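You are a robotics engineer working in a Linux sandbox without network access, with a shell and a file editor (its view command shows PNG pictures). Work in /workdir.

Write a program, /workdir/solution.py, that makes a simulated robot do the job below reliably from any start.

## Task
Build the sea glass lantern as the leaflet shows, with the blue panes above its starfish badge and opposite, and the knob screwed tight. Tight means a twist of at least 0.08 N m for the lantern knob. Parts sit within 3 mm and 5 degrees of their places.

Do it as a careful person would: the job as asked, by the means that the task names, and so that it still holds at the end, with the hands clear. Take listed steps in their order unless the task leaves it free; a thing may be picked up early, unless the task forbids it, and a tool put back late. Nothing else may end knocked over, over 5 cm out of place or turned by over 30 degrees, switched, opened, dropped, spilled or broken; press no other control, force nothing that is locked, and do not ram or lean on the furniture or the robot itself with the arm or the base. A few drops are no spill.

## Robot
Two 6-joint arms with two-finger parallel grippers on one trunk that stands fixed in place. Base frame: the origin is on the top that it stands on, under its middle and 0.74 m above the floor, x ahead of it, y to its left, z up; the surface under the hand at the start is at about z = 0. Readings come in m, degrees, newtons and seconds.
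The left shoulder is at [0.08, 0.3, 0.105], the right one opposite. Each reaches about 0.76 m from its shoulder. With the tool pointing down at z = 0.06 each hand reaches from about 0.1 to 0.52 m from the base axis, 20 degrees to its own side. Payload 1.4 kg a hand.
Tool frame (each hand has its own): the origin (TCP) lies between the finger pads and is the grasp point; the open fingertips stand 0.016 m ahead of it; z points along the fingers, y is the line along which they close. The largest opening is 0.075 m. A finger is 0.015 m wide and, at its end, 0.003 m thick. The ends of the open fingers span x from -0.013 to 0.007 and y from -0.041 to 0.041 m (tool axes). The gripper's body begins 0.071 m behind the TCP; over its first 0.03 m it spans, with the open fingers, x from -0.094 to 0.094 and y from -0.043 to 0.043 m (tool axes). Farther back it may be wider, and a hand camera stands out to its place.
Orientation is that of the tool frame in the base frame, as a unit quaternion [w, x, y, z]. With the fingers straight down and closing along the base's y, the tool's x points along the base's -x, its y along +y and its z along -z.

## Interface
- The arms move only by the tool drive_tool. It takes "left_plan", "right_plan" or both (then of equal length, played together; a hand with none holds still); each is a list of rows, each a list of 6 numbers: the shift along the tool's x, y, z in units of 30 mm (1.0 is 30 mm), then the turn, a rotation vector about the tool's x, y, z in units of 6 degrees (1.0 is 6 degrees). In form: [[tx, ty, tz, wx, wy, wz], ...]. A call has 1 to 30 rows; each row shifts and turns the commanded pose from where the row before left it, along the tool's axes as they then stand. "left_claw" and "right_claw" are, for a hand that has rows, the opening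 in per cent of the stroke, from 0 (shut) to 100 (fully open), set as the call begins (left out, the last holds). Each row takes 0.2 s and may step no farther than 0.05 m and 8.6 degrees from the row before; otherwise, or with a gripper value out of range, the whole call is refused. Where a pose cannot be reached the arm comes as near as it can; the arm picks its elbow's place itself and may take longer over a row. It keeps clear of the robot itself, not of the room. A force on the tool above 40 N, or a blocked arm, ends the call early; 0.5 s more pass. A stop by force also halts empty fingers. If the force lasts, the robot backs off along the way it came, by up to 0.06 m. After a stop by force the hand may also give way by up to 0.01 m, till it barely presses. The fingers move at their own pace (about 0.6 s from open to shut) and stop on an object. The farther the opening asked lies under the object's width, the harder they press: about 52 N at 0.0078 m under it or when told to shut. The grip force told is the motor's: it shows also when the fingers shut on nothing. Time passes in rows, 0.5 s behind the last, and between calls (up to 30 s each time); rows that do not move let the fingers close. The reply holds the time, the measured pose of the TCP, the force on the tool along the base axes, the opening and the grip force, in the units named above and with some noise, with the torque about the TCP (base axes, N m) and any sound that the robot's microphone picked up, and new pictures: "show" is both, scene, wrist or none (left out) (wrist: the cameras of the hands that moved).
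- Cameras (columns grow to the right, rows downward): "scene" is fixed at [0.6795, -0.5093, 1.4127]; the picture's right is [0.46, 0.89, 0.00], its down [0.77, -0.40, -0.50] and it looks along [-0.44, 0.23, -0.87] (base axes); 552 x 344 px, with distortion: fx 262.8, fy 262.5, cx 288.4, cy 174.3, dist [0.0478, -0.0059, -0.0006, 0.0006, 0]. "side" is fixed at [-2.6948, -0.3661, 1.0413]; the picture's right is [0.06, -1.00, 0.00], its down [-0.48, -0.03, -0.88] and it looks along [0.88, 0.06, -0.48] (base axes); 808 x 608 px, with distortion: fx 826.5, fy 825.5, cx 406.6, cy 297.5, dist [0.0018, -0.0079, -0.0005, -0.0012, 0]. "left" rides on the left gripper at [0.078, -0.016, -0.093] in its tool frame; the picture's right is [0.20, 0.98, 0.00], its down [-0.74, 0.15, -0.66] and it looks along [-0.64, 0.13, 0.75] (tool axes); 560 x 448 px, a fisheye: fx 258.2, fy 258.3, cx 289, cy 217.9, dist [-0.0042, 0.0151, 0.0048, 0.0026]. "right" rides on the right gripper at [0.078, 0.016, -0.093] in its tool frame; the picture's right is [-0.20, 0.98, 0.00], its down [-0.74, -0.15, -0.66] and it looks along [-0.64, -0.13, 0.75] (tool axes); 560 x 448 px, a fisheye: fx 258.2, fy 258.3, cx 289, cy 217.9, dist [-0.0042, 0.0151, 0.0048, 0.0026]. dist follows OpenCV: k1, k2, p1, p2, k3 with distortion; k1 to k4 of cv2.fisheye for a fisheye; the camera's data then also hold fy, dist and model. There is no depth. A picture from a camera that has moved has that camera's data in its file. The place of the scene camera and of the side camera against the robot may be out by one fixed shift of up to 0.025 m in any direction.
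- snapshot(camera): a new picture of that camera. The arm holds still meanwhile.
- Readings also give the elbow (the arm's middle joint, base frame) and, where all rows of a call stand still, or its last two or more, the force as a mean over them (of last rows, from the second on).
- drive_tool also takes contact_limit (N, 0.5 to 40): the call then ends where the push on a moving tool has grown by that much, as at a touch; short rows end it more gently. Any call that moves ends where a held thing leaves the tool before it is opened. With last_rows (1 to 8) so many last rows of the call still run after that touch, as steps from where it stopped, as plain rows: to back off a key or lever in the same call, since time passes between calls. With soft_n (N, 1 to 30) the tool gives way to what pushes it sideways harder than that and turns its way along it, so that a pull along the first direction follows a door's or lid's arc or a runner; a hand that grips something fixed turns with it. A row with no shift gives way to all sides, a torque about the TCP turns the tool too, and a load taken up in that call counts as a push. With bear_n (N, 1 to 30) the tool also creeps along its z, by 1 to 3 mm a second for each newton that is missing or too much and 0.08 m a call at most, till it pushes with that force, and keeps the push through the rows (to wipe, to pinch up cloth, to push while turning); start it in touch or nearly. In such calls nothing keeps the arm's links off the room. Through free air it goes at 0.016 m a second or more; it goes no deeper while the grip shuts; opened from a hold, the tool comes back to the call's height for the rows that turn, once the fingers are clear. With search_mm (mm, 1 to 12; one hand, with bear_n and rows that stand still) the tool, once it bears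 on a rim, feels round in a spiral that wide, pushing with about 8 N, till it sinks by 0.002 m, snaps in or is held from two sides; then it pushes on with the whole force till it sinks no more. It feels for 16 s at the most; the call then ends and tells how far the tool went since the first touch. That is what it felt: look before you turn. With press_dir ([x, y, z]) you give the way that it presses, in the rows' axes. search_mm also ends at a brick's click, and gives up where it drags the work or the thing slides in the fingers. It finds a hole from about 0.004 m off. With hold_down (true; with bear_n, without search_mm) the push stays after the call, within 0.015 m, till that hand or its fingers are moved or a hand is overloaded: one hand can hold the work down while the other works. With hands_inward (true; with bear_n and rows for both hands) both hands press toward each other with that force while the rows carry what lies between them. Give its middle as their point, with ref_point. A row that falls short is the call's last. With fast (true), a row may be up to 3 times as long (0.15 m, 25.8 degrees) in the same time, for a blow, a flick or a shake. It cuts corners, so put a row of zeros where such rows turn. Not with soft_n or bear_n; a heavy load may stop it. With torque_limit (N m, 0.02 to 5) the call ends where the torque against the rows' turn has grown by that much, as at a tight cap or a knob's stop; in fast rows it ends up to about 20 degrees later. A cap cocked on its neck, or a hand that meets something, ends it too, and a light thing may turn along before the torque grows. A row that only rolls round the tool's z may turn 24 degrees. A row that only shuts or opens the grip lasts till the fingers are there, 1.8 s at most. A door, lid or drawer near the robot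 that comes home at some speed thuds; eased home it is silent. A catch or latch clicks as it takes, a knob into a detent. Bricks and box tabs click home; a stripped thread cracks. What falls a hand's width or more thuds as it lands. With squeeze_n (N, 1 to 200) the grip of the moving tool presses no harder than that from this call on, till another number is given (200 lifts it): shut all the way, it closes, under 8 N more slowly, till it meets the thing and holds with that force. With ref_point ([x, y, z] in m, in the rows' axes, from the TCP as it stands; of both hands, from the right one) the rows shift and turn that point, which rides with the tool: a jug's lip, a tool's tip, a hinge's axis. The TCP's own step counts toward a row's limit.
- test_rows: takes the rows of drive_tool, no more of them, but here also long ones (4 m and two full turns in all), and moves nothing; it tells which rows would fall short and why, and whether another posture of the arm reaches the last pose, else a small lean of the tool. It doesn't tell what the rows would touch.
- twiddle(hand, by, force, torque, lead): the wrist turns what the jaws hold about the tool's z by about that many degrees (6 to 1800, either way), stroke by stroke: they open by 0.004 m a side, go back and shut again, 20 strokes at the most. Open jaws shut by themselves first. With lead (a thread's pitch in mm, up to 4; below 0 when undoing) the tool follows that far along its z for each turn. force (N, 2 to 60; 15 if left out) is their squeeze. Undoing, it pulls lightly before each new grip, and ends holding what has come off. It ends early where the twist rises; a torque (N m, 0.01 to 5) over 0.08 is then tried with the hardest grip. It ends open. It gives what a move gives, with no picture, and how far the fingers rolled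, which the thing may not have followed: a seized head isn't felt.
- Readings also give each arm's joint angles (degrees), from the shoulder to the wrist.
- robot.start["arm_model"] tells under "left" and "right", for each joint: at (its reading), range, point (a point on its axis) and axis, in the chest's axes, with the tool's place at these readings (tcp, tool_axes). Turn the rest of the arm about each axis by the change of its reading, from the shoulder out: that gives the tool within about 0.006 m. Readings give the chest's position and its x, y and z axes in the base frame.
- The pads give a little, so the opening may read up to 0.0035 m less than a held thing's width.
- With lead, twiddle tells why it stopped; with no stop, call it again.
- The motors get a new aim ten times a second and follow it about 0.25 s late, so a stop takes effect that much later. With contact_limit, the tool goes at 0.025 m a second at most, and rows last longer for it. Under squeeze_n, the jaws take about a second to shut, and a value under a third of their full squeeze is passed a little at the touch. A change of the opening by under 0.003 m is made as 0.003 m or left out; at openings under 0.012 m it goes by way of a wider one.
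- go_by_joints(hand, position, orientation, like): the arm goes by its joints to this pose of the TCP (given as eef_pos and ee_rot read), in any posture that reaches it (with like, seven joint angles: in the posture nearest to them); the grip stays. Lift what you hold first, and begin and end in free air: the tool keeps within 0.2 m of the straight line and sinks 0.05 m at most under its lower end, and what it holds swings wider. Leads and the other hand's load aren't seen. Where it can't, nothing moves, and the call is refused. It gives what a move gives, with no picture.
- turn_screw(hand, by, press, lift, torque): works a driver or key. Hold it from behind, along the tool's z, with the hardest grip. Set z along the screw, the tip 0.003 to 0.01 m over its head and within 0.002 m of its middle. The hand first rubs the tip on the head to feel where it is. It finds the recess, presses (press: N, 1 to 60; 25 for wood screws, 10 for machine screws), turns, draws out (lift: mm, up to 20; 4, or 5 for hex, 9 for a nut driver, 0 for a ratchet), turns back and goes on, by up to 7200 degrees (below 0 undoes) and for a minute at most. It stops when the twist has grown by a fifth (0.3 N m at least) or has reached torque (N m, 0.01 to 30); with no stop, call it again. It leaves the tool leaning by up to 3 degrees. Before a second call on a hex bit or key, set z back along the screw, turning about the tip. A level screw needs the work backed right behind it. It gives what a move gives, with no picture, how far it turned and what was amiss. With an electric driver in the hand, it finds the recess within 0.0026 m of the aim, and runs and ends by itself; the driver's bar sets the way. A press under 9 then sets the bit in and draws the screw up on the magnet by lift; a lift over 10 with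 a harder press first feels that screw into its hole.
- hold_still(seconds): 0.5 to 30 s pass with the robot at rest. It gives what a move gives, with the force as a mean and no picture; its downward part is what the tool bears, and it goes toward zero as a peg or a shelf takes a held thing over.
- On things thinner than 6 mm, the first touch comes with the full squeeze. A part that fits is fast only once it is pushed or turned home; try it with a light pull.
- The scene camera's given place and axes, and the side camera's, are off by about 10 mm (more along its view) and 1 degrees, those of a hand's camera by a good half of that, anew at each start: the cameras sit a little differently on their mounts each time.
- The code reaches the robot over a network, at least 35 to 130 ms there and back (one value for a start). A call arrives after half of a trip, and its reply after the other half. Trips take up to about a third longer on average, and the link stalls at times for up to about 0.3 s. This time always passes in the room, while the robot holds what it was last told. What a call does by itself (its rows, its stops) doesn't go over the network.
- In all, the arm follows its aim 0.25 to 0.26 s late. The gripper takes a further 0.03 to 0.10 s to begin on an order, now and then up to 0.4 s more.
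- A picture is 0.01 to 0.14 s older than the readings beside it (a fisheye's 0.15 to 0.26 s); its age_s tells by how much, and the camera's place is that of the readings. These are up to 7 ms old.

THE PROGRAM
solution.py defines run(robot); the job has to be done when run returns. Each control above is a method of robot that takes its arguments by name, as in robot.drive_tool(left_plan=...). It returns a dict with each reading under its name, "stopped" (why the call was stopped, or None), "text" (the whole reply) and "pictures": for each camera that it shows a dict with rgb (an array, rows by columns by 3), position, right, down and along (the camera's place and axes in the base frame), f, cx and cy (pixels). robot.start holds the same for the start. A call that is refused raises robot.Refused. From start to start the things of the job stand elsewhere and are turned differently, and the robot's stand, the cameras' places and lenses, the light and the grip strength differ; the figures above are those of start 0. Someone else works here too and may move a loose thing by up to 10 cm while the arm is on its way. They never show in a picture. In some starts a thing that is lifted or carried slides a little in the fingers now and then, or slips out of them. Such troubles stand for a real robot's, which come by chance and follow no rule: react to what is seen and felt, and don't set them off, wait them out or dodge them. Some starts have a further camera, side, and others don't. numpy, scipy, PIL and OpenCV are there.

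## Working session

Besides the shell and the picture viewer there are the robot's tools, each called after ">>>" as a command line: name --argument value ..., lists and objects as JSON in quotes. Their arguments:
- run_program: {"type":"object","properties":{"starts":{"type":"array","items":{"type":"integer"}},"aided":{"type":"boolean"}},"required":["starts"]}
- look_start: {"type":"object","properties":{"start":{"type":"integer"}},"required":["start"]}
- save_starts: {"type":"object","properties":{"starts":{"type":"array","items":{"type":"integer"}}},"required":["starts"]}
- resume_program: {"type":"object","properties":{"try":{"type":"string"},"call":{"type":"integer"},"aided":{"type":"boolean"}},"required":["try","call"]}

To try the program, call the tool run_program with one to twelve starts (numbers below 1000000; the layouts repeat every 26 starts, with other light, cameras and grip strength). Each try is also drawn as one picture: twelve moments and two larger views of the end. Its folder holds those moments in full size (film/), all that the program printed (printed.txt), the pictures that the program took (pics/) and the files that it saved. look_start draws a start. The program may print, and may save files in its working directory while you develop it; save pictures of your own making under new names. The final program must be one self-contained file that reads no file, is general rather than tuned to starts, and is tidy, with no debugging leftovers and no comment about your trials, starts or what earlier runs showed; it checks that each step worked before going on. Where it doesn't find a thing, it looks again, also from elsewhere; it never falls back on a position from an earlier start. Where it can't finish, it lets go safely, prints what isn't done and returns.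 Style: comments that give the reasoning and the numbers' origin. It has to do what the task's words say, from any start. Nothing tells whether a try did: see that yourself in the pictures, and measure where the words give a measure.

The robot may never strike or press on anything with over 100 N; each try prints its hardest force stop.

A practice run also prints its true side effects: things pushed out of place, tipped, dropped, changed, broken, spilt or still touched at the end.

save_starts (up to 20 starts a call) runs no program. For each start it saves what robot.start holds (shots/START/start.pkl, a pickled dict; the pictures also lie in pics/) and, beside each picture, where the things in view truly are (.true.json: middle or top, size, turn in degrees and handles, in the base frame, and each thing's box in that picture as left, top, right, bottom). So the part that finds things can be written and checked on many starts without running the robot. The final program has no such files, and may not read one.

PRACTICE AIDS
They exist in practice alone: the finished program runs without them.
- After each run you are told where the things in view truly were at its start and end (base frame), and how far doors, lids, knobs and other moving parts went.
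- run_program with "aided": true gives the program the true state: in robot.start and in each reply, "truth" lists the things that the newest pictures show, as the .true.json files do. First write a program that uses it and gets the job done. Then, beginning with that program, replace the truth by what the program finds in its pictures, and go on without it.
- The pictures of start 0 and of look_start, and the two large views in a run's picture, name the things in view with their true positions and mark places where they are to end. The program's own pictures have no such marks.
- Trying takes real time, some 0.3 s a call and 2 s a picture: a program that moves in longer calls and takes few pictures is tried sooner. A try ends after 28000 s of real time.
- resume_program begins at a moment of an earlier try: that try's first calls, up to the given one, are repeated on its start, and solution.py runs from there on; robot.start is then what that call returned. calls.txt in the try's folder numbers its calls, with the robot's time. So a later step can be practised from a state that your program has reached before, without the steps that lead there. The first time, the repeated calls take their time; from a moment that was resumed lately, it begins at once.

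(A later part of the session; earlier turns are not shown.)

```bash
cd /workdir && cat src/o_job.py
```

```text
# ----------------------------------------------------------------------------------------------
# The job, in the leaflet's order.
# ----------------------------------------------------------------------------------------------

DETOUR = 25         # what it costs to lay a part down and grip it anew
TRIES = 10          # for each step
TWIST = 0.11        # N m: the 0.08 asked for, and the noise of the torque reading


class Job:
    def __init__(self, robot):
        self.world = World(robot.start)
        self.planner = Planner(self.world, robot.start)
        self.arm = Arm(robot, self.world, self.planner)
        self.mover = Mover(self.world, self.arm)
        self.kit = None
        self.random = np.random.default_rng(0)
        self.todo, self.fitted = [], []

    # Choosing grips, and places to lay a part down.

    def free_spots(self, thing):
        """The two roomiest level places within easy reach, between the arm's foot and the kit."""
        world, foot = self.world, self.world.chain.points[0]
        x, y = np.meshgrid(*[np.arange(-0.4, 0.4, 0.015)] * 2)
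        spots = np.c_[x.ravel(), y.ravel(), 0 * x.ravel()] + foot * (1, 1, 0)
        known = ConvexHull(np.vstack([foot] + [apply(top.pose(), top.shape.corners)
                                               for top, _, _ in world.floors])[:, :2]).equations
        spots = spots[(spots[:, :2] @ known[:, :2].T + known[:, 2]).max(1) < -20 * MM]
        spots[:, 2] = world.floor(spots)
        radius = thing.shape.radius
        steps = np.ptp([world.floor(spots + (radius + 10 * MM) * rot(EZ * a * DEG)[:, 0])
                        for a in range(0, 360, 30)] + [spots[:, 2]], axis=0)
        spots = spots[(steps == 0) & (spots[:, 2] <= BOARD * MM)]
        room = np.min([shape.distance(apply(inv(T), spots + (0, 0, 0.06)))
                       for shape, T in self.planner.fixed], 0) - 0.04
        for other in set(world.things) - {thing}:
            points = apply(other.pose(), other.shape.cloud)
            points = thin(points[other.shape.loose | (points[:, 2] > (BOARD + 4) * MM), :2], 10 * MM)
            room = np.minimum(room, np.linalg.norm(spots[:, None, :2] - points, axis=2).min(1, initial=1))
        reach = np.linalg.norm((spots - foot)[:, :2], axis=1)
        worth = np.minimum(room - radius, 0.07) - 0.4 * np.abs(reach - 0.29)
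        worth[room < radius + 15 * MM] = -np.inf
        chosen = []
        while len(chosen) < 2 and np.isfinite(worth).any():
            chosen.append(spots[worth.argmax()])
            worth[np.linalg.norm(spots - chosen[-1], axis=1) < 0.08] = -np.inf
        return chosen

    def rests(self, thing, handling, unsteady=False):
        """Where a part can be laid down: in its empty racks, or on free spots. Low over the table
        the hand turns a part by 80 degrees at most, so a round one may have to be let go unsteady,
        at 20 or 110 degrees, from where it tips upright or onto its side."""
        rests, shape = [], thing.shape
        tilts = {POST: (90,), PANE: ()}.get(handling, shape.tilts[:2])
        if unsteady:
            tilts = () if shape.period else (20, 110) + shape.tilts[2:]
        elif handling in (POST, PANE):
            name, seats, depth = ("post", POST_SEATS, 16) if handling is POST else ("pane", PANE_SEATS, 14)
            rests = [Seat(self.kit.racks[name], local, depth) for local in seats]
            others = [other for other in self.world.things if other is not thing and other.shape.loose]
            rests = [rest for rest in rests
                     if all(np.linalg.norm(rest.miss(other)) > 25 * MM for other in others)]
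        poses = [shape.resting(yaw, tilt) for tilt in tilts
                 for yaw in range(0, 360 if tilt % 180 else max(shape.period, 1), 30)]
        return rests + [Seat(None, shift(*spot) @ T) for spot in self.free_spots(thing) for T in poses]

    def choose(self, thing, handling, seat, failures):
        """The grip to take, how far to lift, and where to go then: to the seat, or to a rest from
        which there is a grip for the seat. After failures the costs are mixed up, so that the same
        is not tried again, and the margins are smaller."""
        planner, grips, leeway = self.planner, handling.grips, min(failures, 3)

        def rate(goal):
            return rate_seat(planner, thing, goal, handling, grips, leeway)[0].min(0)

        if not thing.shape.period:      # a round part's y axis is taken level
            thing.turn(spin(heading(thing.pose()[2, :2])))
        miss, lift = seat.miss(thing), handling.lift
        if np.hypot(*miss[:2]) < 20 * MM:       # it is stuck on the way into its seat
            lift = max(lift, seat.clear + 4 * MM - miss[2])
        start = rate_grips(planner, thing, thing.pose(), handling, grips, leeway, lift)[0]
        end = np.where(handling.final, rate(seat), np.inf)
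        costs = handling.costs + 2 * failures * self.random.random(len(grips))
        stops, goals, turns = [start.min(0), end], [None, seat], turns_of(thing.shape)
        # Rests are weighed if the direct way is dear, and unsteady ones if there is no other.
        reserves = [(2 * DETOUR, False), (10 * DETOUR, True)]
        for _ in range(40):
            stops[0] = start.min(0)
            legs = np.array(stops)[:, None] + stops + costs
            length, after = dijkstra(legs.min(2) + DETOUR, indices=1, return_predecessors=True)
            if reserves and length[0] > reserves[0][0]:
                goals += self.rests(thing, handling, reserves.pop(0)[1])
                stops += map(rate, goals[len(stops):])
                continue
            if not np.isfinite(length[0]):
                break
            k = legs[0, after[0]].argmin()
            turn = start[:, k].argmin()
            room = self.mover.aside(thing.pose() @ turns[turn] @ grips[k], handling.open)[2]
            if room > (1 - leeway / 3) * MM:
                debug("choose", thing.name, "cost %.1f" % (length[0] - DETOUR), "tilt %.0f" % (angle_between(grips[k][:3, 2], -EZ) * np.sign(grips[k][0, 2])), "height %.0f x %.0f" % (grips[k][2, 3] / MM, grips[k][0, 3] / MM), "goal", after[0], goals[after[0]].pose()[:3, 2:].T.ravel().round(2))
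                thing.turn(turns[turn])
                return grips[k], lift, goals[after[0]]
            start[turn, k] = np.inf
        raise Trouble(f"the hand finds no way to take the {thing.name} to its place")

    def park(self, thing, handling):
        """Lays the held part down where that is easiest. If the fingers stand out beyond it, it
        has to be let go a little above the table."""
        for gap in (0, 4 * MM, 9 * MM):
            hold = self.mover.hold(thing)[None]
            rests = [Seat(None, shift(z=gap) @ rest.local) if gap else rest
                     for rest in self.rests(thing, handling) if not (gap and rest.frame)]
            costs = np.array([rate_seat(self.planner, thing, rest, handling, hold, 2)[0].min()
                              for rest in rests])
            for k in np.argsort(costs)[:min(2, np.isfinite(costs).sum())]:
                with suppress(Trouble):
                    self.mover.put(thing, handling, rests[k])
                if not self.arm.held:
                    return
        raise Trouble(f"no place to lay the {thing.name} down")

    def take_out(self, thing, handling):
        """Takes a part out of a tight spot by whatever grip fits, and lays it down in the open.
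        A square one may be gripped somewhat askew."""
        tight, turns = handling.tight, turns_of(thing.shape)
        rolls = np.array([0, -20, 20] if thing.shape.period else [0])
        grips = np.concatenate([spin(roll) @ tight.grips for roll in rolls])
        costs = rate_grips(self.planner, thing, thing.pose(), tight, grips, 2, tight.lift)[0]
        costs += np.add.outer(np.abs(rolls) / 10, tight.costs).ravel() + 3 * self.random.random(costs.shape)
        for turn, k in zip(*np.unravel_index(np.argsort(costs, None)[:40], costs.shape)):
            hand = thing.pose() @ turns[turn] @ grips[k]
            if np.isfinite(costs[turn, k]) and self.mover.aside(hand, tight.open)[2] > 0:
                debug("take out", thing.name, "cost %.1f" % costs[turn, k], "grip", grips[k][:3].round(3).tolist())
                thing.turn(turns[turn])
                self.mover.pick(thing, tight, grips[k], tight.lift, 0.6)
                self.park(thing, handling)
                return

    # Fitting one part.

    def seated(self, thing, seat):
        """Whether the last picture shows the part in its seat."""
        return thing in self.world.things and not self.arm.held \
            and thing.fit.seen > 8 and thing.fit.match > 0.7 and seat.holds(thing)

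    def release(self, handling):
        self.arm.open(max(handling.open, self.arm.opening))
        with suppress(Trouble):
            self.mover.withdraw()

    def recover(self, thing, handling, seat, regrip):
        """Looks for where things are now. A part that is still held gets one more try as it is."""
        arm, kit = self.arm, self.kit
        if not arm.held:
            self.release(handling)
        kit.refind(kit.base)
        if arm.held and regrip:
            self.park(thing, handling)
        if not arm.held:
            if thing.parent in kit.racks.values():
                kit.refind(thing.parent)
            kit.refind(thing, [seat.pose()])

    def bring(self, thing, handling, seat, failures):
        """Takes a part to its seat, laying it down on the way as often as its grips need."""
        for _ in range(5):
            goal = seat
            if not self.arm.held:
                try:
                    hold, lift, goal = self.choose(thing, handling, seat, failures)
                except Trouble:
                    if handling.tight and failures > 1:
                        self.take_out(thing, handling)
                    raise
                self.mover.pick(thing, handling, hold, lift, 0.6 if failures else 0.75)
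            self.mover.put(thing, handling, goal, 6 + 2 * failures,
                           self.catches if goal.frame is self.kit.roof else None)
            if goal is seat:
                break
            self.kit.refind(thing)
        # A pane can wedge a centimetre short of home, which shows only from the side.
        if handling is PANE or not self.seated(thing, seat):
            self.kit.inspect(thing)
            debug_miss("inspected", thing, seat)
        if not self.seated(thing, seat):
            raise Trouble("it does not sit in its place")

    def fit(self, thing, handling, seat):
        debug("=====", thing.name)
        for count in range(TRIES):
            try:
                if count:
                    self.recover(thing, handling, seat, count % 2 == 0)
                elif thing.shape.radius < SMALL:
                    self.kit.refind(thing)      # how a small part lies shows only from near by
                if not self.seated(thing, seat):
                    self.bring(thing, handling, seat, count)
                thing.hand_over(seat.frame)
                return
            except Trouble as trouble:
                debug("TROUBLE", trouble)
                reason = trouble
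        raise Trouble(f"{thing.name}: {reason}")

    # The knob.

    def knob_height(self):
        """Looks, and tells how far the knob is over the roof's cap."""
        knob, roof = self.kit.knob, self.kit.roof
        roof.loosen(slack(roof, (1, 1, 0.3), (0.3, 0.3, 1)))        # its play in the frame
        self.world.jostle(roof)
        self.arm.look(roof)
        return (inv(roof.pose()) @ knob.pose())[2, 3] - CAP * MM

    def catches(self, knob, seat, offset, _):
        """Sets the knob on the stud. If the thread has caught, a light pull lifts the roof too."""
        mover, roof = self.mover, self.kit.roof
        mover.nudge_to(knob, seat, np.r_[offset, -0.5 * MM])
        debug("landed", self.knob_height() / MM)
        resting, before = roof.local, seat.pose(z=-0.5 * MM)
        mover.nudge_to(knob, seat, np.r_[offset, 6 * MM])
        roof.loosen(slack(roof, (0.5, 0.5, 3), 1.5))
        height = self.knob_height()
        debug("pulled", height / MM, "roof", (roof.local[2, 3] - resting[2, 3]) / MM)
        roof.put(self.kit.base, resting, slack(roof, 0.5, 0.3))
        # It stands 7.5 mm high in the thread and 10 mm on the stud. Cocked, it only hooks on.
        if height > 9 * MM or seat.skew(knob) > 8:
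            return False
        self.arm.nudge(knob.pose()[:3, 3], (before - knob.pose())[:3, 3])
        return True

    def sweep(self):
        """The grip and the headings for a stroke round the knob, of up to 105 degrees. The less the
        hand leans, the less the soft wrist has to bear."""
        knob, planner = self.kit.knob, self.planner
        headings, strokes = np.arange(180, -180, -5), []
        for tilt in (30, 35, 40, 45):
            hands = np.array([shift(*knob.pose()[:3, 3]) @ spin(a) @ grip(tilt, 9) for a in headings])
            q, reached = planner.solve(hands, leeway=-1)
            reached &= planner.clearance(q, 45 * MM, planner.obstacles([knob])) > 2 * MM
            for first, last in np.flatnonzero(np.diff(np.r_[0, reached, 0])).reshape(-1, 2):
                count = min(last - first, 22)
                strokes.append((count - 0.4 * tilt, tilt, headings[(first + last - count) // 2:][:count]))
        _, tilt, headings = max(strokes, key=lambda stroke: stroke[0], default=(0, 0, []))
        if len(headings) < 7:
            raise Trouble("the arm has no room to turn the knob")
        debug("sweep", headings[0], headings[-1], tilt)
        return grip(tilt, 9), headings

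    def screw(self):
        """The hand cannot stand upright over the lantern, so it swings round the knob, leaning,
        stroke by stroke. The thread has 6 turns of 1 mm. Once the knob is tight the pads slip on
        it, at 0.007 N m for each newton of squeeze, which spares the thread. They would soon walk
        off it, so the twist is read every 35 degrees."""
        arm, mover, base, knob = self.arm, self.mover, self.kit.base, self.kit.knob
        hold, headings = self.sweep()
        legs = np.array_split(np.arange(1, len(headings)), (len(headings) + 5) // 7)

        def hands():
            """Swinging round the base's axis draws the loose roof toward the middle."""
            axis = apply(base.pose(), (inv(base.pose()) @ knob.pose())[2, 3] * EZ)
            return np.array([shift(*axis) @ spin(a) @ hold for a in headings])

        middle = len(headings) // 2
        knob.turn(spin(headings[middle] - heading(knob.pose()[:3, 0])))
        mover.reach(knob, KNOB, hold)
        arm.follow(self.planner.solve(hands())[0][middle::-1], rest=2, touching=True)
        # The reading holds the joints' friction too, some 0.07 N m, which free strokes show.
        free, tight, turned, height = [[0.07] for _ in legs], 0, 0, self.knob_height()
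        while tight < 2:
            if turned > 10 * 360:
                raise Trouble("the knob does not come tight")
            mover.centre(hands()[0])
            mover.clasp(knob, KNOB, 30 if turned < 7.5 * 360 else 45)
            route = self.planner.solve(hands())[0]
            for leg, readings in zip(legs, free):
                # A push of 1.5 N keeps the roof down.
                arm.follow([q + arm.strain(q, -1.5 * EZ) for q in route[leg]], rest=2, touching=True)
                turned += 5 * len(leg)
                torque = arm.reply["right_torque"][2]
                debug("leg", leg[0], "torque", torque, "over %.2f" % (torque - np.median(readings)))
                if height < 3.5 * MM and torque - np.median(readings) > TWIST:
                    tight += 1
                    break
                tight = 0
                readings.append(torque)
            arm.follow(route[leg[-1] - 1::-1], rest=2, touching=True, wait=2, right_claw=arm.claw(42 * MM))
            arm.anchor()
            knob.loosen(slack(knob, 0.5, 0.5))
            height = self.knob_height()
            debug("stroke", turned, "torque", torque, "height %.1f" % (height / MM), "match %.2f" % knob.fit.match, "roof", self.kit.roof.local[:2, 3] / MM)
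        arm.follow(route[1:middle], touching=True)

    def tighten(self):
        for count in range(3):
            try:
                if count:
                    self.release(KNOB)
                    self.kit.refind(self.kit.base)
                self.screw()
                return self.release(KNOB)
            except Trouble as trouble:
                debug("TROUBLE", trouble)
                reason = trouble
        self.release(KNOB)
        raise reason

    # The whole.

    def steps(self):
        """Each seat, with the like parts that can go there and their handling. Far seats come
        before near ones, which would be in the arm's way. The heights are those measured on the
        built lantern."""
        kit, base, foot = self.kit, self.kit.base, self.world.chain.points[0]

        def outward(items):
            return sorted(items, key=lambda item: np.linalg.norm((item.pose()[:3, 3] - foot)[:2]))

        steps = [([kit.holder], HOLDER, Seat(base, shift(z=DECK * MM), entry=6)),
                 ([kit.candle], CANDLE, Seat(kit.holder, shift(z=3 * MM), entry=19))]
        sockets = [Seat(base, shift(x * PITCH * MM, y * PITCH * MM, 14.6 * MM), entry=17.4)
                   for x, y in CORNERS]
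        posts = outward(kit.posts)[::-1]
        steps += [(posts, POST, seat) for seat in outward(sockets)[::-1]]
        # A pane has to pass between the posts' pins before it meets their grooves.
        for colour, turns in (("blue", (0, 180)), ("green", (90, 270))):
            slots = [Seat(base, spin(turn) @ shift(0, -PITCH * MM, DECK * MM), entry=95, clear=105, drop=50)
                     for turn in turns]
            panes = outward(pane for pane in kit.panes if colour in pane.name)
            steps += [(panes, PANE, seat) for seat in outward(slots)[::-1]]
        return steps + [([kit.frame], FRAME, Seat(base, shift(z=127 * MM), entry=10)),
                        ([kit.roof], ROOF, Seat(base, shift(z=129 * MM), entry=8)),
                        ([kit.knob], KNOB, Seat(kit.roof, shift(z=(CAP + 7.5) * MM), entry=2.5))]

    def handiest(self, parts, handling, seat):
        """The first of some like parts that the hand has a way for."""
        for thing in parts[:-1]:
            with suppress(Trouble):
                self.choose(thing, handling, seat, 0)
                return thing
        return parts[-1]

    def find_kit(self):
        self.kit = Kit(self.world, self.arm)
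        self.todo = self.steps()

    def build(self):
        while self.todo:
            parts, handling, seat = self.todo[0]
            thing = self.handiest(parts, handling, seat)
            self.fit(thing, handling, seat)
            parts.remove(thing)
            self.fitted.append((thing, self.todo.pop(0)[2]))
            debug_save(self, str(13 - len(self.todo)))
        self.tighten()

    def astray(self):
        """The parts under the knob that a last look from two sides finds out of place."""
        self.kit.inspect(self.kit.base)
        debug("last look", *["%s %.0f %.2f %.1f %.1f;" % (t.name.split()[-1], t.fit.seen, t.fit.match, np.linalg.norm(s.miss(t, t.shape.middle)) / MM, s.skew(t)) for t, s in self.fitted])
        return [thing.name for thing, seat in self.fitted[:-1]
                if not seat.holds(thing) or thing.fit.seen > 15 and thing.fit.match < 0.4]

    def leave(self):
        """Lays down what is still held, and takes the hand well clear of the lantern."""
        arm, thing = self.arm, self.arm.held
        if thing:
            handling = self.todo[0][1]
            with suppress(Trouble):
                self.park(thing, handling)
            if arm.held:        # then straight down, till it bears on something
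                height = apply(thing.pose(), thing.shape.corners)[:, 2].min()
                with suppress(Trouble):
                    arm.slide(shift(z=-height) @ self.world.tool.pose(), 5 * MM, contact_limit=8)
                thing.hand_over(None)
                self.release(handling)
        if self.kit:
            self.kit.survey(SURVEY[:1])


def run(robot):
    job = Job(robot)
    try:
        job.find_kit()
        job.build()
        debug("DONE")
        for name in job.astray():
            print(f"Not done: the {name} no longer sits in its place")
    except Exception as trouble:        # whatever it is, the hand must not be left gripping
        debug("GAVE UP", trouble, "" if isinstance(trouble, Trouble) else __import__("traceback").format_exc())
        counts = Counter(parts[0].name for parts, _, _ in job.todo)
        left = [f"fit {count} x {name}" for name, count in counts.items()] if job.kit else ["fit the parts"]
        print(f"Stopped: {trouble}. Not done:", ", ".join(left + ["tighten the knob"]))
    try:
        job.leave()
    except Exception as trouble:
        print(f"The hand may not be clear of the lantern: {trouble}")
```

```bash
cd /workdir && cat t50.py dev.py && cat src/z_debug.py | head -90 && ls runs | grep -E '^03[2-6]' | tr '\n' ' ' && ls shots | tr '\n' ' '
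```

```text
"""tint of true and false seat guesses"""
from dev import *
def shot_of(run,n):
    d=pickle.load(open(f'runs/{run}/L{n:03d}.pkl','rb'))
    return Shot(Picture(d['data']),d['q'],hand_shape(round(d['opening']/MM,1)))
def feed(job,run,ns):
    out=[]
    for n in ns:
        s=shot_of(run,n);job.world.tool.stand_at(s.q);job.world.hand.shape=s.hand;job.world.observe(s);out.append(s)
    return out
def looks(run,a,b):
    """numbers of the looks between two log lines"""
    L=open(f'runs/{run}/log.txt').read().split('\n')[a:b]
    return [int(l.split()[0][1:]) for l in L if l.startswith('   L')]
if __name__=='__main__':
    job=ck('runs/030_start7/ck_drop30.pkl');parts,h,seat=job.todo[0];t=job.kit.holder
    S=feed(job,'030_start7',range(12,18))
    for sh in (S[2:4],S[4:6]):
        f=job.world.seek(t.shape,sh,[t],np.array([0.35,-0.1,0.02]),[seat.pose()]);print('->',f and f[0][:3,3])
    job=ck('runs/030_start12/ck_drop%d.pkl'%321);parts,h,seat=job.todo[0]
    t=[p for p in job.kit.panes if p not in job.world.things][0]
    ns=looks('030_start12',926,983);print(ns)
    S=feed(job,'030_start12',ns)
    f=job.world.seek(t.shape,S[-2:],[t],seat.pose()[:3,3],[seat.pose()]);print('->',f and f[0][:3,3])
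import pickle,glob,os,json,sys,time
for f in sorted(glob.glob('/workdir/src/[a-y]_*.py')): exec(compile(open(f).read(),f,'exec'))
from mont import mont
np.set_printoptions(precision=3,suppress=True,linewidth=190)
def load(run):
    log=pickle.load(open(f'{run}/log.pkl','rb'))
    files={c:sorted(glob.glob(f'{run}/pics/*_{c}.png'))[1:] for c in('left','right')}
    out=[];k={'left':0,'right':0}
    for l in log:
        for c,p in l['pics'].items():
            if c in k:
                f=files[c][k[c]];k[c]+=1
                out.append(dict(file=f,hand=c,meta={**p,'rgb':cv2.imread(f)[...,::-1]},l=l))
    return out
def start(s): return pickle.load(open(f'/workdir/shots/{s}/start.pkl','rb'))
def truth(s):
    th={}
    for k in (s%26,s%26+26):
      for f in glob.glob(f'/workdir/shots/{k}/pics/*.true.json'):
        for t in json.load(open(f))['things']: th[(t['name'],tuple(t['centre']))]=t
    th=list(th.values());names={t['name'] for t in th};dy=-0.07*(s%26 in(4,22))
    def add(n,c,y=-45): 
        if n not in names: th.append(dict(name=n,centre=c,yaw=y,tilt=0))
    add('lantern base',[0.398,-0.175+dy,0.019]);add('brass candle holder',[0.209,-0.063+dy,0.019])
    for n,k,x in(('lantern post board','lantern post',.096),('lantern pane board','mosaic pane',-.0745)):
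        P=[t for t in th if t['name'].endswith(k)];c=np.mean([t['centre'] for t in P],0);y=P[0]['yaw']
        add(n,list(c-x*np.array([np.cos(y*DEG),np.sin(y*DEG),0])),y)
    return th
def draw(pic,outs,scale=2):
    im=cv2.resize(pic.rgb[...,::-1].astype('u1'),None,fx=scale,fy=scale,interpolation=cv2.INTER_CUBIC)
    for o in outs:
        ms=getattr(o,'misses',None);o=getattr(o,'outline',o)
        if not hasattr(o,'pixels'): continue
        for k,p in enumerate(o.pixels):
            col=(0,0,255) if ms is None or not abs(ms[k])<1 else (0,255,0)
            cv2.circle(im,tuple(((p+0.5)*scale*16-8).astype(int)),16,col,-1,cv2.LINE_AA,4)
    return im
def debug(*a): print(*a)
def debug_call(*a): pass
def debug_look(*a): pass
def debug_trail(*a): pass
def debug_save(*a): pass
def debug_trail(*a): pass
def debug_save(*a): pass
class _Robot:
    class Refused(Exception): pass
def ck(path):
    class U(pickle.Unpickler):
        def persistent_load(self, k): return _Robot() if k == "robot" else globals()[k]
    return U(open(path, "rb")).load()[0]
def debug_miss(*a): pass
def debug_wide(*a): pass
def debug_misses(fit, misses): fit.misses = misses


import time as _time
np.set_printoptions(precision=2, suppress=True, linewidth=200)
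_log = open("log.txt", "a")
_count = [0, 0]


def debug(*a):
    print(*a, file=_log, flush=True)


def debug_call(arm, rows, options):
    r = arm.reply
    _count[0] += 1
    print(_count[0], r["time"], *arm.tool.q.round(3), *arm.aim.round(3), *r.get("right_mean force", r["right_ft_force"]), *r["right_torque"], file=open("state.txt", "a"))
    text = [l for l in r["text"].split("\n") if l and not l.startswith(("left_", "right_", "chest", "time", "right joints", "left joints", "stops so"))]
    debug("  #%d t%.0f rows %d" % (_count[0], r["time"], len(rows)), " ".join("%s=%s" % (k[:7], v if not isinstance(v, float) else round(v, 1)) for k, v in options.items() if k not in ("show", "press_dir")),
          "F", np.array(r.get("right_mean force", r["right_ft_force"])).round(0), "w %.1f/%.0f" % (r["right_grip_width"] * 1e3, r["right_gripper_force"]), "dq", (arm.tool.q - arm.aim).round(1), " | ".join(dict.fromkeys(text))[:130])


def debug_look(arm, shot):
    _count[1] += 1
    im = cv2.resize(shot.picture.rgb[..., ::-1].astype("u1"), None, fx=2, fy=2, interpolation=cv2.INTER_CUBIC)
    line = ""
    for t in arm.world.things:
        f = t.fit
        if f.seen > 8:
            line += " %s %.2f" % (t.name.split()[-1][:5], f.match) + ("(%.1f)" % (np.linalg.norm(f.step[:3]) * 1e3) if np.linalg.norm(f.step[:3]) > 0.001 else "")
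        if hasattr(f, "outline"):
            for p, m in zip(f.outline.pixels, f.misses):
                cv2.circle(im, tuple(((p + 0.5) * 32 - 8).astype(int)), 16, (0, 255, 0) if abs(m) < 1 else (0, 0, 255), -1, cv2.LINE_AA, 4)
    cv2.imwrite("L%03d.jpg" % _count[1], im)
    debug("   L%d" % _count[1], line)
    import pickle
    pickle.dump(dict(call=_count[0], q=shot.q, camera=arm.world.camera.pose(), mount=arm.world.camera.local, opening=arm.opening, truth=arm.reply.get("truth"),
                     data={k: (np.asarray(v, "u1") if k == "rgb" else v) for k, v in arm.reply["pictures"]["right"].items()},
                     things=[(t.name, t.pose()) for t in arm.world.things]), open("L%03d.pkl" % _count[1], "wb"))


def debug_trail(arm, move, pace):
    print(_count[0], pace, *move.round(2), *(arm.tool.q - arm.aim).round(3), *arm.tool.q.round(1), *(arm.lead - arm.droop).round(3), file=open("trail.txt", "a"))


def debug_save(job, name):
    import pickle
    class P(pickle.Pickler):
        def persistent_id(self, o):
            if o is job.arm.robot:
                return "robot"
            if isinstance(o, type) and globals().get(o.__name__) is o and o.__module__ == __name__:
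                return o.__name__
        def reducer_override(self, o):
            if not isinstance(o, type) and type(o).__module__ == __name__ and not isinstance(o, Exception):
                return object.__new__, (type(o),), o.__dict__
            return NotImplemented
    P(open("ck_%s.pkl" % name, "wb")).dump((job, _count))
    debug("CHECKPOINT", name, "call", _count[0])


def debug_load(robot, path):
    import pickle
    class U(pickle.Unpickler):
        def persistent_load(self, k):
            return robot if k == "robot" else globals()[k]
    job, _count[:] = U(open(path, "rb")).load()
    debug("RESUMED", path, "dq", job.world.chain.read(robot.start) - job.world.tool.q)
    return job


def debug_miss(tag, thing, seat):
    T, H = thing.belief.relation(seat.frame, thing)
    R = rotvec(T[:3, :3] @ seat.local[:3, :3].T) / DEG
    debug("ST", tag, (seat.miss(thing) / MM).round(1), R.round(1), "sd", (np.sqrt(np.diag(H @ thing.belief.cov @ H.T)) / MM)[:3].round(1))


def debug_wide(thing, fit, wide, scale):
    print(_count[1] + 1, thing.name.split()[-1], "held" if thing.parent is not None and thing.parent.name == "hand" else "free", scale, "seen %.0f match %.2f %.2f score %.1f %.1f" % (fit.seen, fit.match, wide.match, fit.score, wide.score),
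          (to_twist(inv(fit.pose) @ wide.pose) / np.repeat([MM, DEG], 3)).round(1), "TAKEN" * bool(wide.match > max(0.7, fit.match) and wide.score > 1.05 * fit.score + 4), file=open("wide.txt", "a"))


def debug_misses(fit, misses):
    fit.misses = misses
032_start208 032_start209 032_start211 032_start212 032_start218 032_start219 032_start224 032_start226 032_start227 032_start228 032_start230 032_start233 033_start210 033_start213 033_start214 033_start215 033_start216 033_start217 033_start220 033_start221 033_start222 033_start223 033_start225 033_start244 034_start1041 034_start1043 034_start1044 034_start1050 034_start1051 034_start1056 034_start1059 034_start1060 034_start1061 034_start1063 034_start1064 034_start1066 035_start1059 036_start1050 036_start1059 0 1 10 1041 1043 1044 1050 1051 1056 1059 1060 1061 1063 1064 1066 11 12 13 14 143 149 15 156 157 16 162 165 17 18 19 2 20 21 218 22 227 23 24 25 26 27 28 29 3 30 31 32 33 34 35 36 37 38 39 4 5 6 7 8 9 
```

```bash
cd /workdir && cat src/d_parts.py && cat build.py lint.py
```

```text
# ----------------------------------------------------------------------------------------------
# The kit's parts and the hand, in mm as measured in close pictures. Each part's origin is the
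# middle of its underside.
# ----------------------------------------------------------------------------------------------

STROKE = 75 * MM    # the fingers' largest opening
PITCH = 48          # of the posts, from the lantern's middle
DECK = 32           # the base's top
CAP = 51            # the top of the roof's cap, on which the knob comes to sit
BOARD = 8           # the boards' thickness
SLOTS = (-84, -28, 28, 84)
POST_RACKS = [((75, 114), (-104, 104), 24)]
PANE_RACKS = [((-105, -45), (y - 6, y + 6), 22) for y in SLOTS]
POST_SEATS = [shift(96 * MM, y * MM, BOARD * MM) for y in SLOTS]
PANE_SEATS = [shift(-74.5 * MM, y * MM, BOARD * MM) for y in SLOTS]


def base_shape():
    s = Shape("slate")
    s.block((-75, 75), (-75, 75), (0, 13))
    s.paint = "pale"
    s.block((-68, 68), (-68, 68), (13, DECK))
    s.paint = "brass"
    s.tube(26, 28.7, (DECK, 38))
    s.square(75, 13, 20)
    s.square(75, 0, 10)
    s.square(68, DECK, 24)
    s.square(68, 13, 14, dark=-1)
    for x, y in CORNERS:
        s.square(9.15, DECK, 4, (x * PITCH, y * PITCH), dark=1)
    s.circle(26, 38, 24)
    s.circle(28.7, 38, 24)
    s.circle(26, DECK, 24, dark=-1)
    s.circle(28.7, DECK, 24, dark=1)
    return s.finish()


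def board_shape(racks, load=None, seats=()):
    s = Shape("wood", 360, rough=4)
    s.block((-130, 130), (-120, 120), (0, BOARD))
    s.rectangle((-130, 130), (-120, 120), BOARD)
    s.rectangle((-130, 130), (-120, 120), 0)
    for x, y, top in racks:
        s.block(x, y, (BOARD, top))
        s.rectangle(x, y, top)
    for seat in seats:
        s.include(load, seat)
    return s.finish()


def post_shape():
    s = Shape("cream", 90, (0, 90))
    s.block((-9, 9), (-9, 9), (0, 112.4))
    s.drum((4, 112.4), (4, 116), (1.5, 122.5))
    s.stripe(112.4, 9, (99, 108), 5.5, 4, dark=True)    # the grooves end short of the foot
    s.uprights(9, (0, 112.4), 16)
    for k in range(4):
        out, side = rot(EZ * k * np.pi / 2)[:, :2].T
        s.edge(9 * out - 9 * side, 9 * out + 9 * side, 4)
        s.edge(9 * out - 2.2 * side + 18.4 * EZ, 9 * out + 2.2 * side + 18.4 * EZ, 2, dark=EZ)
        for e in (-1, 1):
            groove = 9 * out + 2.2 * e * side
            s.edge(groove + 18 * EZ, groove + 104 * EZ, 12, dark=-e * side)
            s.edge(9 * out + 4 * e * side + 112.4 * EZ, 9 * (out + e * side) + 112.4 * EZ, 2)
    s.mantle((4, 112.4), (4, 117), 3)
    return s.finish()


def pane_shape(colour):
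    s = Shape(colour, 180, (0, 90), rough=2)
    s.glossy = True
    s.block((-42.5, 42.5), (-2, 2), (0, 94))
    for y in (-2, 2):
        for z in (0, 94):
            s.edge((-42.5, y, z), (42.5, y, z), 14)
        for x in (-42.5, 42.5):
            s.edge((x, y, 0), (x, y, 94), 14)
    # The hand's camera sees a held pane edge on, and then only its corners tell where it ends.
    for x, z in ((-42.5, 0), (42.5, 0), (-42.5, 94), (42.5, 94)):
        s.edge((x, -2, z), (x, 2, z), 3)
    return s.finish()


def frame_shape():
    s = Shape()
    for e in (-1, 1):
        s.block((-60, 60), (36 * e, 60 * e), (0, 10))
        s.block((36 * e, 60 * e), (-36, 36), (0, 10))
    for z in (0, 10):
        s.square(60, z, 18)
        s.square(36, z, 12)
    s.uprights(60, (0, 10), 2)
    for x, y in CORNERS:
        s.square(4.6, 10, 2, (x * PITCH, y * PITCH), dark=1)
    return s.finish()


def roof_shape():
    s = Shape("teal")
    s.solid([(x * r, y * r, z) for x, y in CORNERS for r, z in ((64, 8), (64, 11), (19.1, 31.6))])
    s.block((-35, 35), (-35, 35), (0, 8))
    s.block((-17.9, 17.9), (-17.9, 17.9), (31.6, CAP))
    s.paint = "brass"
    s.drum((2.7, CAP), (2.7, 59.5), (1.5, 61))
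    s.square(64, 11, 20)
    s.square(17.9, CAP, 8)
    s.square(17.9, 31.6, 8)
    s.uprights(17.9, (31.6, CAP), 4)
    for x, y in CORNERS:
        s.edge((64 * x, 64 * y, 11), (19.1 * x, 19.1 * y, 31.6), 10)
    s.mantle((2.7, CAP), (2.7, 59.5), 4)
    s.shoulder(1.5, 61, 12)
    return s.finish()


def holder_shape():
    s = Shape("brass", 0, (0, 90, 180))
    s.tube(20.3, 25, (0, 22))
    s.drum((25, 0), (25, 3))
    s.circle(25, 22, 40)
    s.circle(20.3, 22, 32)
    s.circle(25, 0, 32)
    s.circle(20.3, 3, 24)
    s.mantle((25, 0), (25, 22), 6)
    return s.finish()


def candle_shape():
    s = Shape("cream", 0, (0, 90))
    s.drum((19, 0), (19, 41))
    s.paint = "flame"
    s.drum((2, 41), (4, 48), (1, 58))
    s.stripe(41, 0, (44.5, 54.5), 7.5, 24)
    s.circle(19, 41, 32)
    s.circle(19, 0, 32)
    s.mantle((19, 0), (19, 41), 10)
    s.shoulder(4, 47.5, 12)
    return s.finish()


def knob_shape():
    s = Shape("brass", 0, (0, 92, 72, 146, 180))
    collar, body = [(10.85, 0), (10.85, 9.85)], [(13.75, 12), (13.75, 25.4), (5.9, 30.55)]
    s.drum(*collar)
    s.paint = "pale"
    s.drum((11, 9.85), *body)
    s.circle(*collar[0], 32)
    s.circle(11, 9.85, 32, dark=-1)
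    for rim in body:
        s.shoulder(*rim, 28)
    s.mantle(*collar, 4)
    s.mantle(*body[:2], 5)
    s.mantle(*body[1:], 3)
    return s.finish()


def leaflet_shape(w=210, d=150, h=265):
    """The sheet leans back from its lower edge, on a stand."""
    s = Shape("pale", 360, rough=25)
    s.solid([(x, y, z) for x in (-w, w) for y, z in ((0, 0), (d, h), (193, 0))])
    s.edge((-w, 0, 0), (w, 0, 0), 30)
    s.edge((-w, d, h), (w, d, h), 20)
    for x in (-w, w):
        s.edge((x, 0, 0), (x, d, h), 24)
    return s.finish()


@lru_cache(None)
def hand_shape(opening):
    """Fingers and gripper body in the tool's axes; the opening in mm."""
    s = Shape()
    for side in (-1, 1):
        def at(x, y, z):
            return x, side * (y + opening / 2), z
        tip, kink, knee = at(6.6, 2.85, 15.8), at(6.6, 7.63, -11.2), at(6.6, 23.07, -48.3)
        front, root = at(6.6, -0.73, 15.8), at(6.6, 3.9, -60)
        back, heel = at(-3.75, -0.73, 15.8), at(-48.7, 2.4, -32)
        waist = [kink, at(6.6, 0.9, -11.2), at(-29.1, 1, -11.2)]
        s.solid([tip, front, back, at(-3.75, 2.85, 15.8)] + waist)
        s.solid(waist + [knee, heel, root, at(6.6, 23, -63), at(-48.7, 20, -63), at(-48.7, 4, -63)])
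        s.solid([heel] + [at(x, y, z) for x in (-48.7, -100) for y in (4, 20) for z in (-45, -63)])
        s.edge(tip, kink, 8, dark=-side * EY)
        s.edge(kink, knee, 12, dark=-side * EY)
        s.edge(tip, front, 2, dark=-EZ)
        s.edge(back, heel, 12, dark=EX)
        s.edge(front, root, 14)
    s.block((-100, 7), (-47, 47), (-90, -62))
    s.block((-71, -17), (-27, 27), (-190, -90))
    return s.finish()
"""build.py [final|extra.py ...]: joins src/[a-y]_*.py into solution.py"""
import glob,sys,re
text=''.join(open(f).read() for f in sorted(glob.glob('/workdir/src/[a-y]_*.py')))
if sys.argv[1:]==['final']:
    text=''.join(l for l in text.splitlines(True) if not re.match(r'\s*debug(_\w+)?\(',l))
else:
    text+=open('/workdir/src/z_debug.py').read()+''.join('\n\n'+open(f).read() for f in sys.argv[1:])
compile(text,'solution.py','exec')
open('/workdir/solution.py','w').write(text)
print(len(text.splitlines()),'lines')
import ast,collections,builtins
src=open('/workdir/solution.py').read();tree=ast.parse(src)
loads=collections.Counter();attr_store=set();defs=set()
for n in ast.walk(tree):
    if isinstance(n,ast.Name) and isinstance(n.ctx,ast.Load): loads[n.id]+=1
    if isinstance(n,ast.Attribute):
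        if isinstance(n.ctx,ast.Load): loads['.'+n.attr]+=1
        else: attr_store.add(n.attr)
    if isinstance(n,(ast.FunctionDef,ast.ClassDef)): defs.add(n.name)
print('unused attrs',[a for a in attr_store if not loads['.'+a]])
print('unused defs',[d for d in defs if not loads[d] and not loads['.'+d] and not d.startswith('__')])
top=set()
for n in tree.body:
    if isinstance(n,ast.Assign): top|={m.id for t in n.targets for m in ast.walk(t) if isinstance(m,ast.Name)}
    if isinstance(n,(ast.Import,ast.ImportFrom)): top|={(a.asname or a.name) for a in n.names}
print('unused top',[t for t in top if not loads[t]])
allstore={n.id for n in ast.walk(tree) if isinstance(n,ast.Name) and not isinstance(n.ctx,ast.Load)}|{a.arg for a in ast.walk(tree) if isinstance(a,ast.arg)}|{h.name for h in ast.walk(tree) if isinstance(h,ast.ExceptHandler)}
print('undefined',[k for k in loads if k[0]!='.' and k not in allstore|top|defs and not hasattr(builtins,k)])
for f in ast.walk(tree):
    if isinstance(f,ast.FunctionDef):
        st={n.id for n in ast.walk(f) if isinstance(n,ast.Name) and isinstance(n.ctx,ast.Store)}|{a.arg for a in f.args.args}
        ld={n.id for n in ast.walk(f) if isinstance(n,ast.Name) and isinstance(n.ctx,ast.Load)}
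        u=st-ld-{'_','self'}
        if u: print(f.name,f.lineno,u)
print('long',[(i+1,len(l)) for i,l in enumerate(src.split('\n')) if len(l)>110])
```

>>> save_starts --starts '[208,209,211,212,219,224,226,228,230,233,210,213,214,215,216,217,220,221,222,223]'

```text
shots/208: start.pkl, pics/000_scene.true.json, pics/000_right.true.json, pics/000_left.true.json, pics/000_side.true.json
shots/209: start.pkl, pics/000_scene.true.json, pics/000_right.true.json, pics/000_left.true.json, pics/000_side.true.json
shots/211: start.pkl, pics/000_scene.true.json, pics/000_right.true.json, pics/000_left.true.json, pics/000_side.true.json
shots/212: start.pkl, pics/000_scene.true.json, pics/000_right.true.json, pics/000_left.true.json, pics/000_side.true.json
shots/219: start.pkl, pics/000_scene.true.json, pics/000_right.true.json, pics/000_left.true.json, pics/000_side.true.json
shots/224: start.pkl, pics/000_scene.true.json, pics/000_right.true.json, pics/000_left.true.json, pics/000_side.true.json
shots/226: start.pkl, pics/000_scene.true.json, pics/000_right.true.json, pics/000_left.true.json, pics/000_side.true.json
shots/228: start.pkl, pics/000_scene.true.json, pics/000_right.true.json, pics/000_left.true.json, pics/000_side.true.json
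shots/230: start.pkl, pics/000_scene.true.json, pics/000_right.true.json, pics/000_left.true.json, pics/000_side.true.json
shots/233: start.pkl, pics/000_scene.true.json, pics/000_right.true.json, pics/000_left.true.json, pics/000_side.true.json
shots/210: start.pkl, pics/000_scene.true.json, pics/000_right.true.json, pics/000_left.true.json, pics/000_side.true.json
shots/213: start.pkl, pics/000_scene.true.json, pics/000_right.true.json, pics/000_left.true.json, pics/000_side.true.json
shots/214: start.pkl, pics/000_scene.true.json, pics/000_right.true.json, pics/000_left.true.json, pics/000_side.true.json
shots/215: start.pkl, pics/000_scene.true.json, pics/000_right.true.json, pics/000_left.true.json, pics/000_side.true.json
shots/216: start.pkl, pics/000_scene.true.json, pics/000_right.true.json, pics/000_left.true.json, pics/000_side.true.json
shots/217: start.pkl, pics/000_scene.true.json, pics/000_right.true.json, pics/000_left.true.json, pics/000_side.true.json
shots/220: start.pkl, pics/000_scene.true.json, pics/000_right.true.json, pics/000_left.true.json, pics/000_side.true.json
shots/221: start.pkl, pics/000_scene.true.json, pics/000_right.true.json, pics/000_left.true.json, pics/000_side.true.json
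shots/222: start.pkl, pics/000_scene.true.json, pics/000_right.true.json, pics/000_left.true.json, pics/000_side.true.json
shots/223: start.pkl, pics/000_scene.true.json, pics/000_right.true.json, pics/000_left.true.json, pics/000_side.true.json
```

>>> save_starts --starts '[225,244]'

```text
shots/225: start.pkl, pics/000_scene.true.json, pics/000_right.true.json, pics/000_left.true.json, pics/000_side.true.json
shots/244: start.pkl, pics/000_scene.true.json, pics/000_right.true.json, pics/000_left.true.json, pics/000_side.true.json
```

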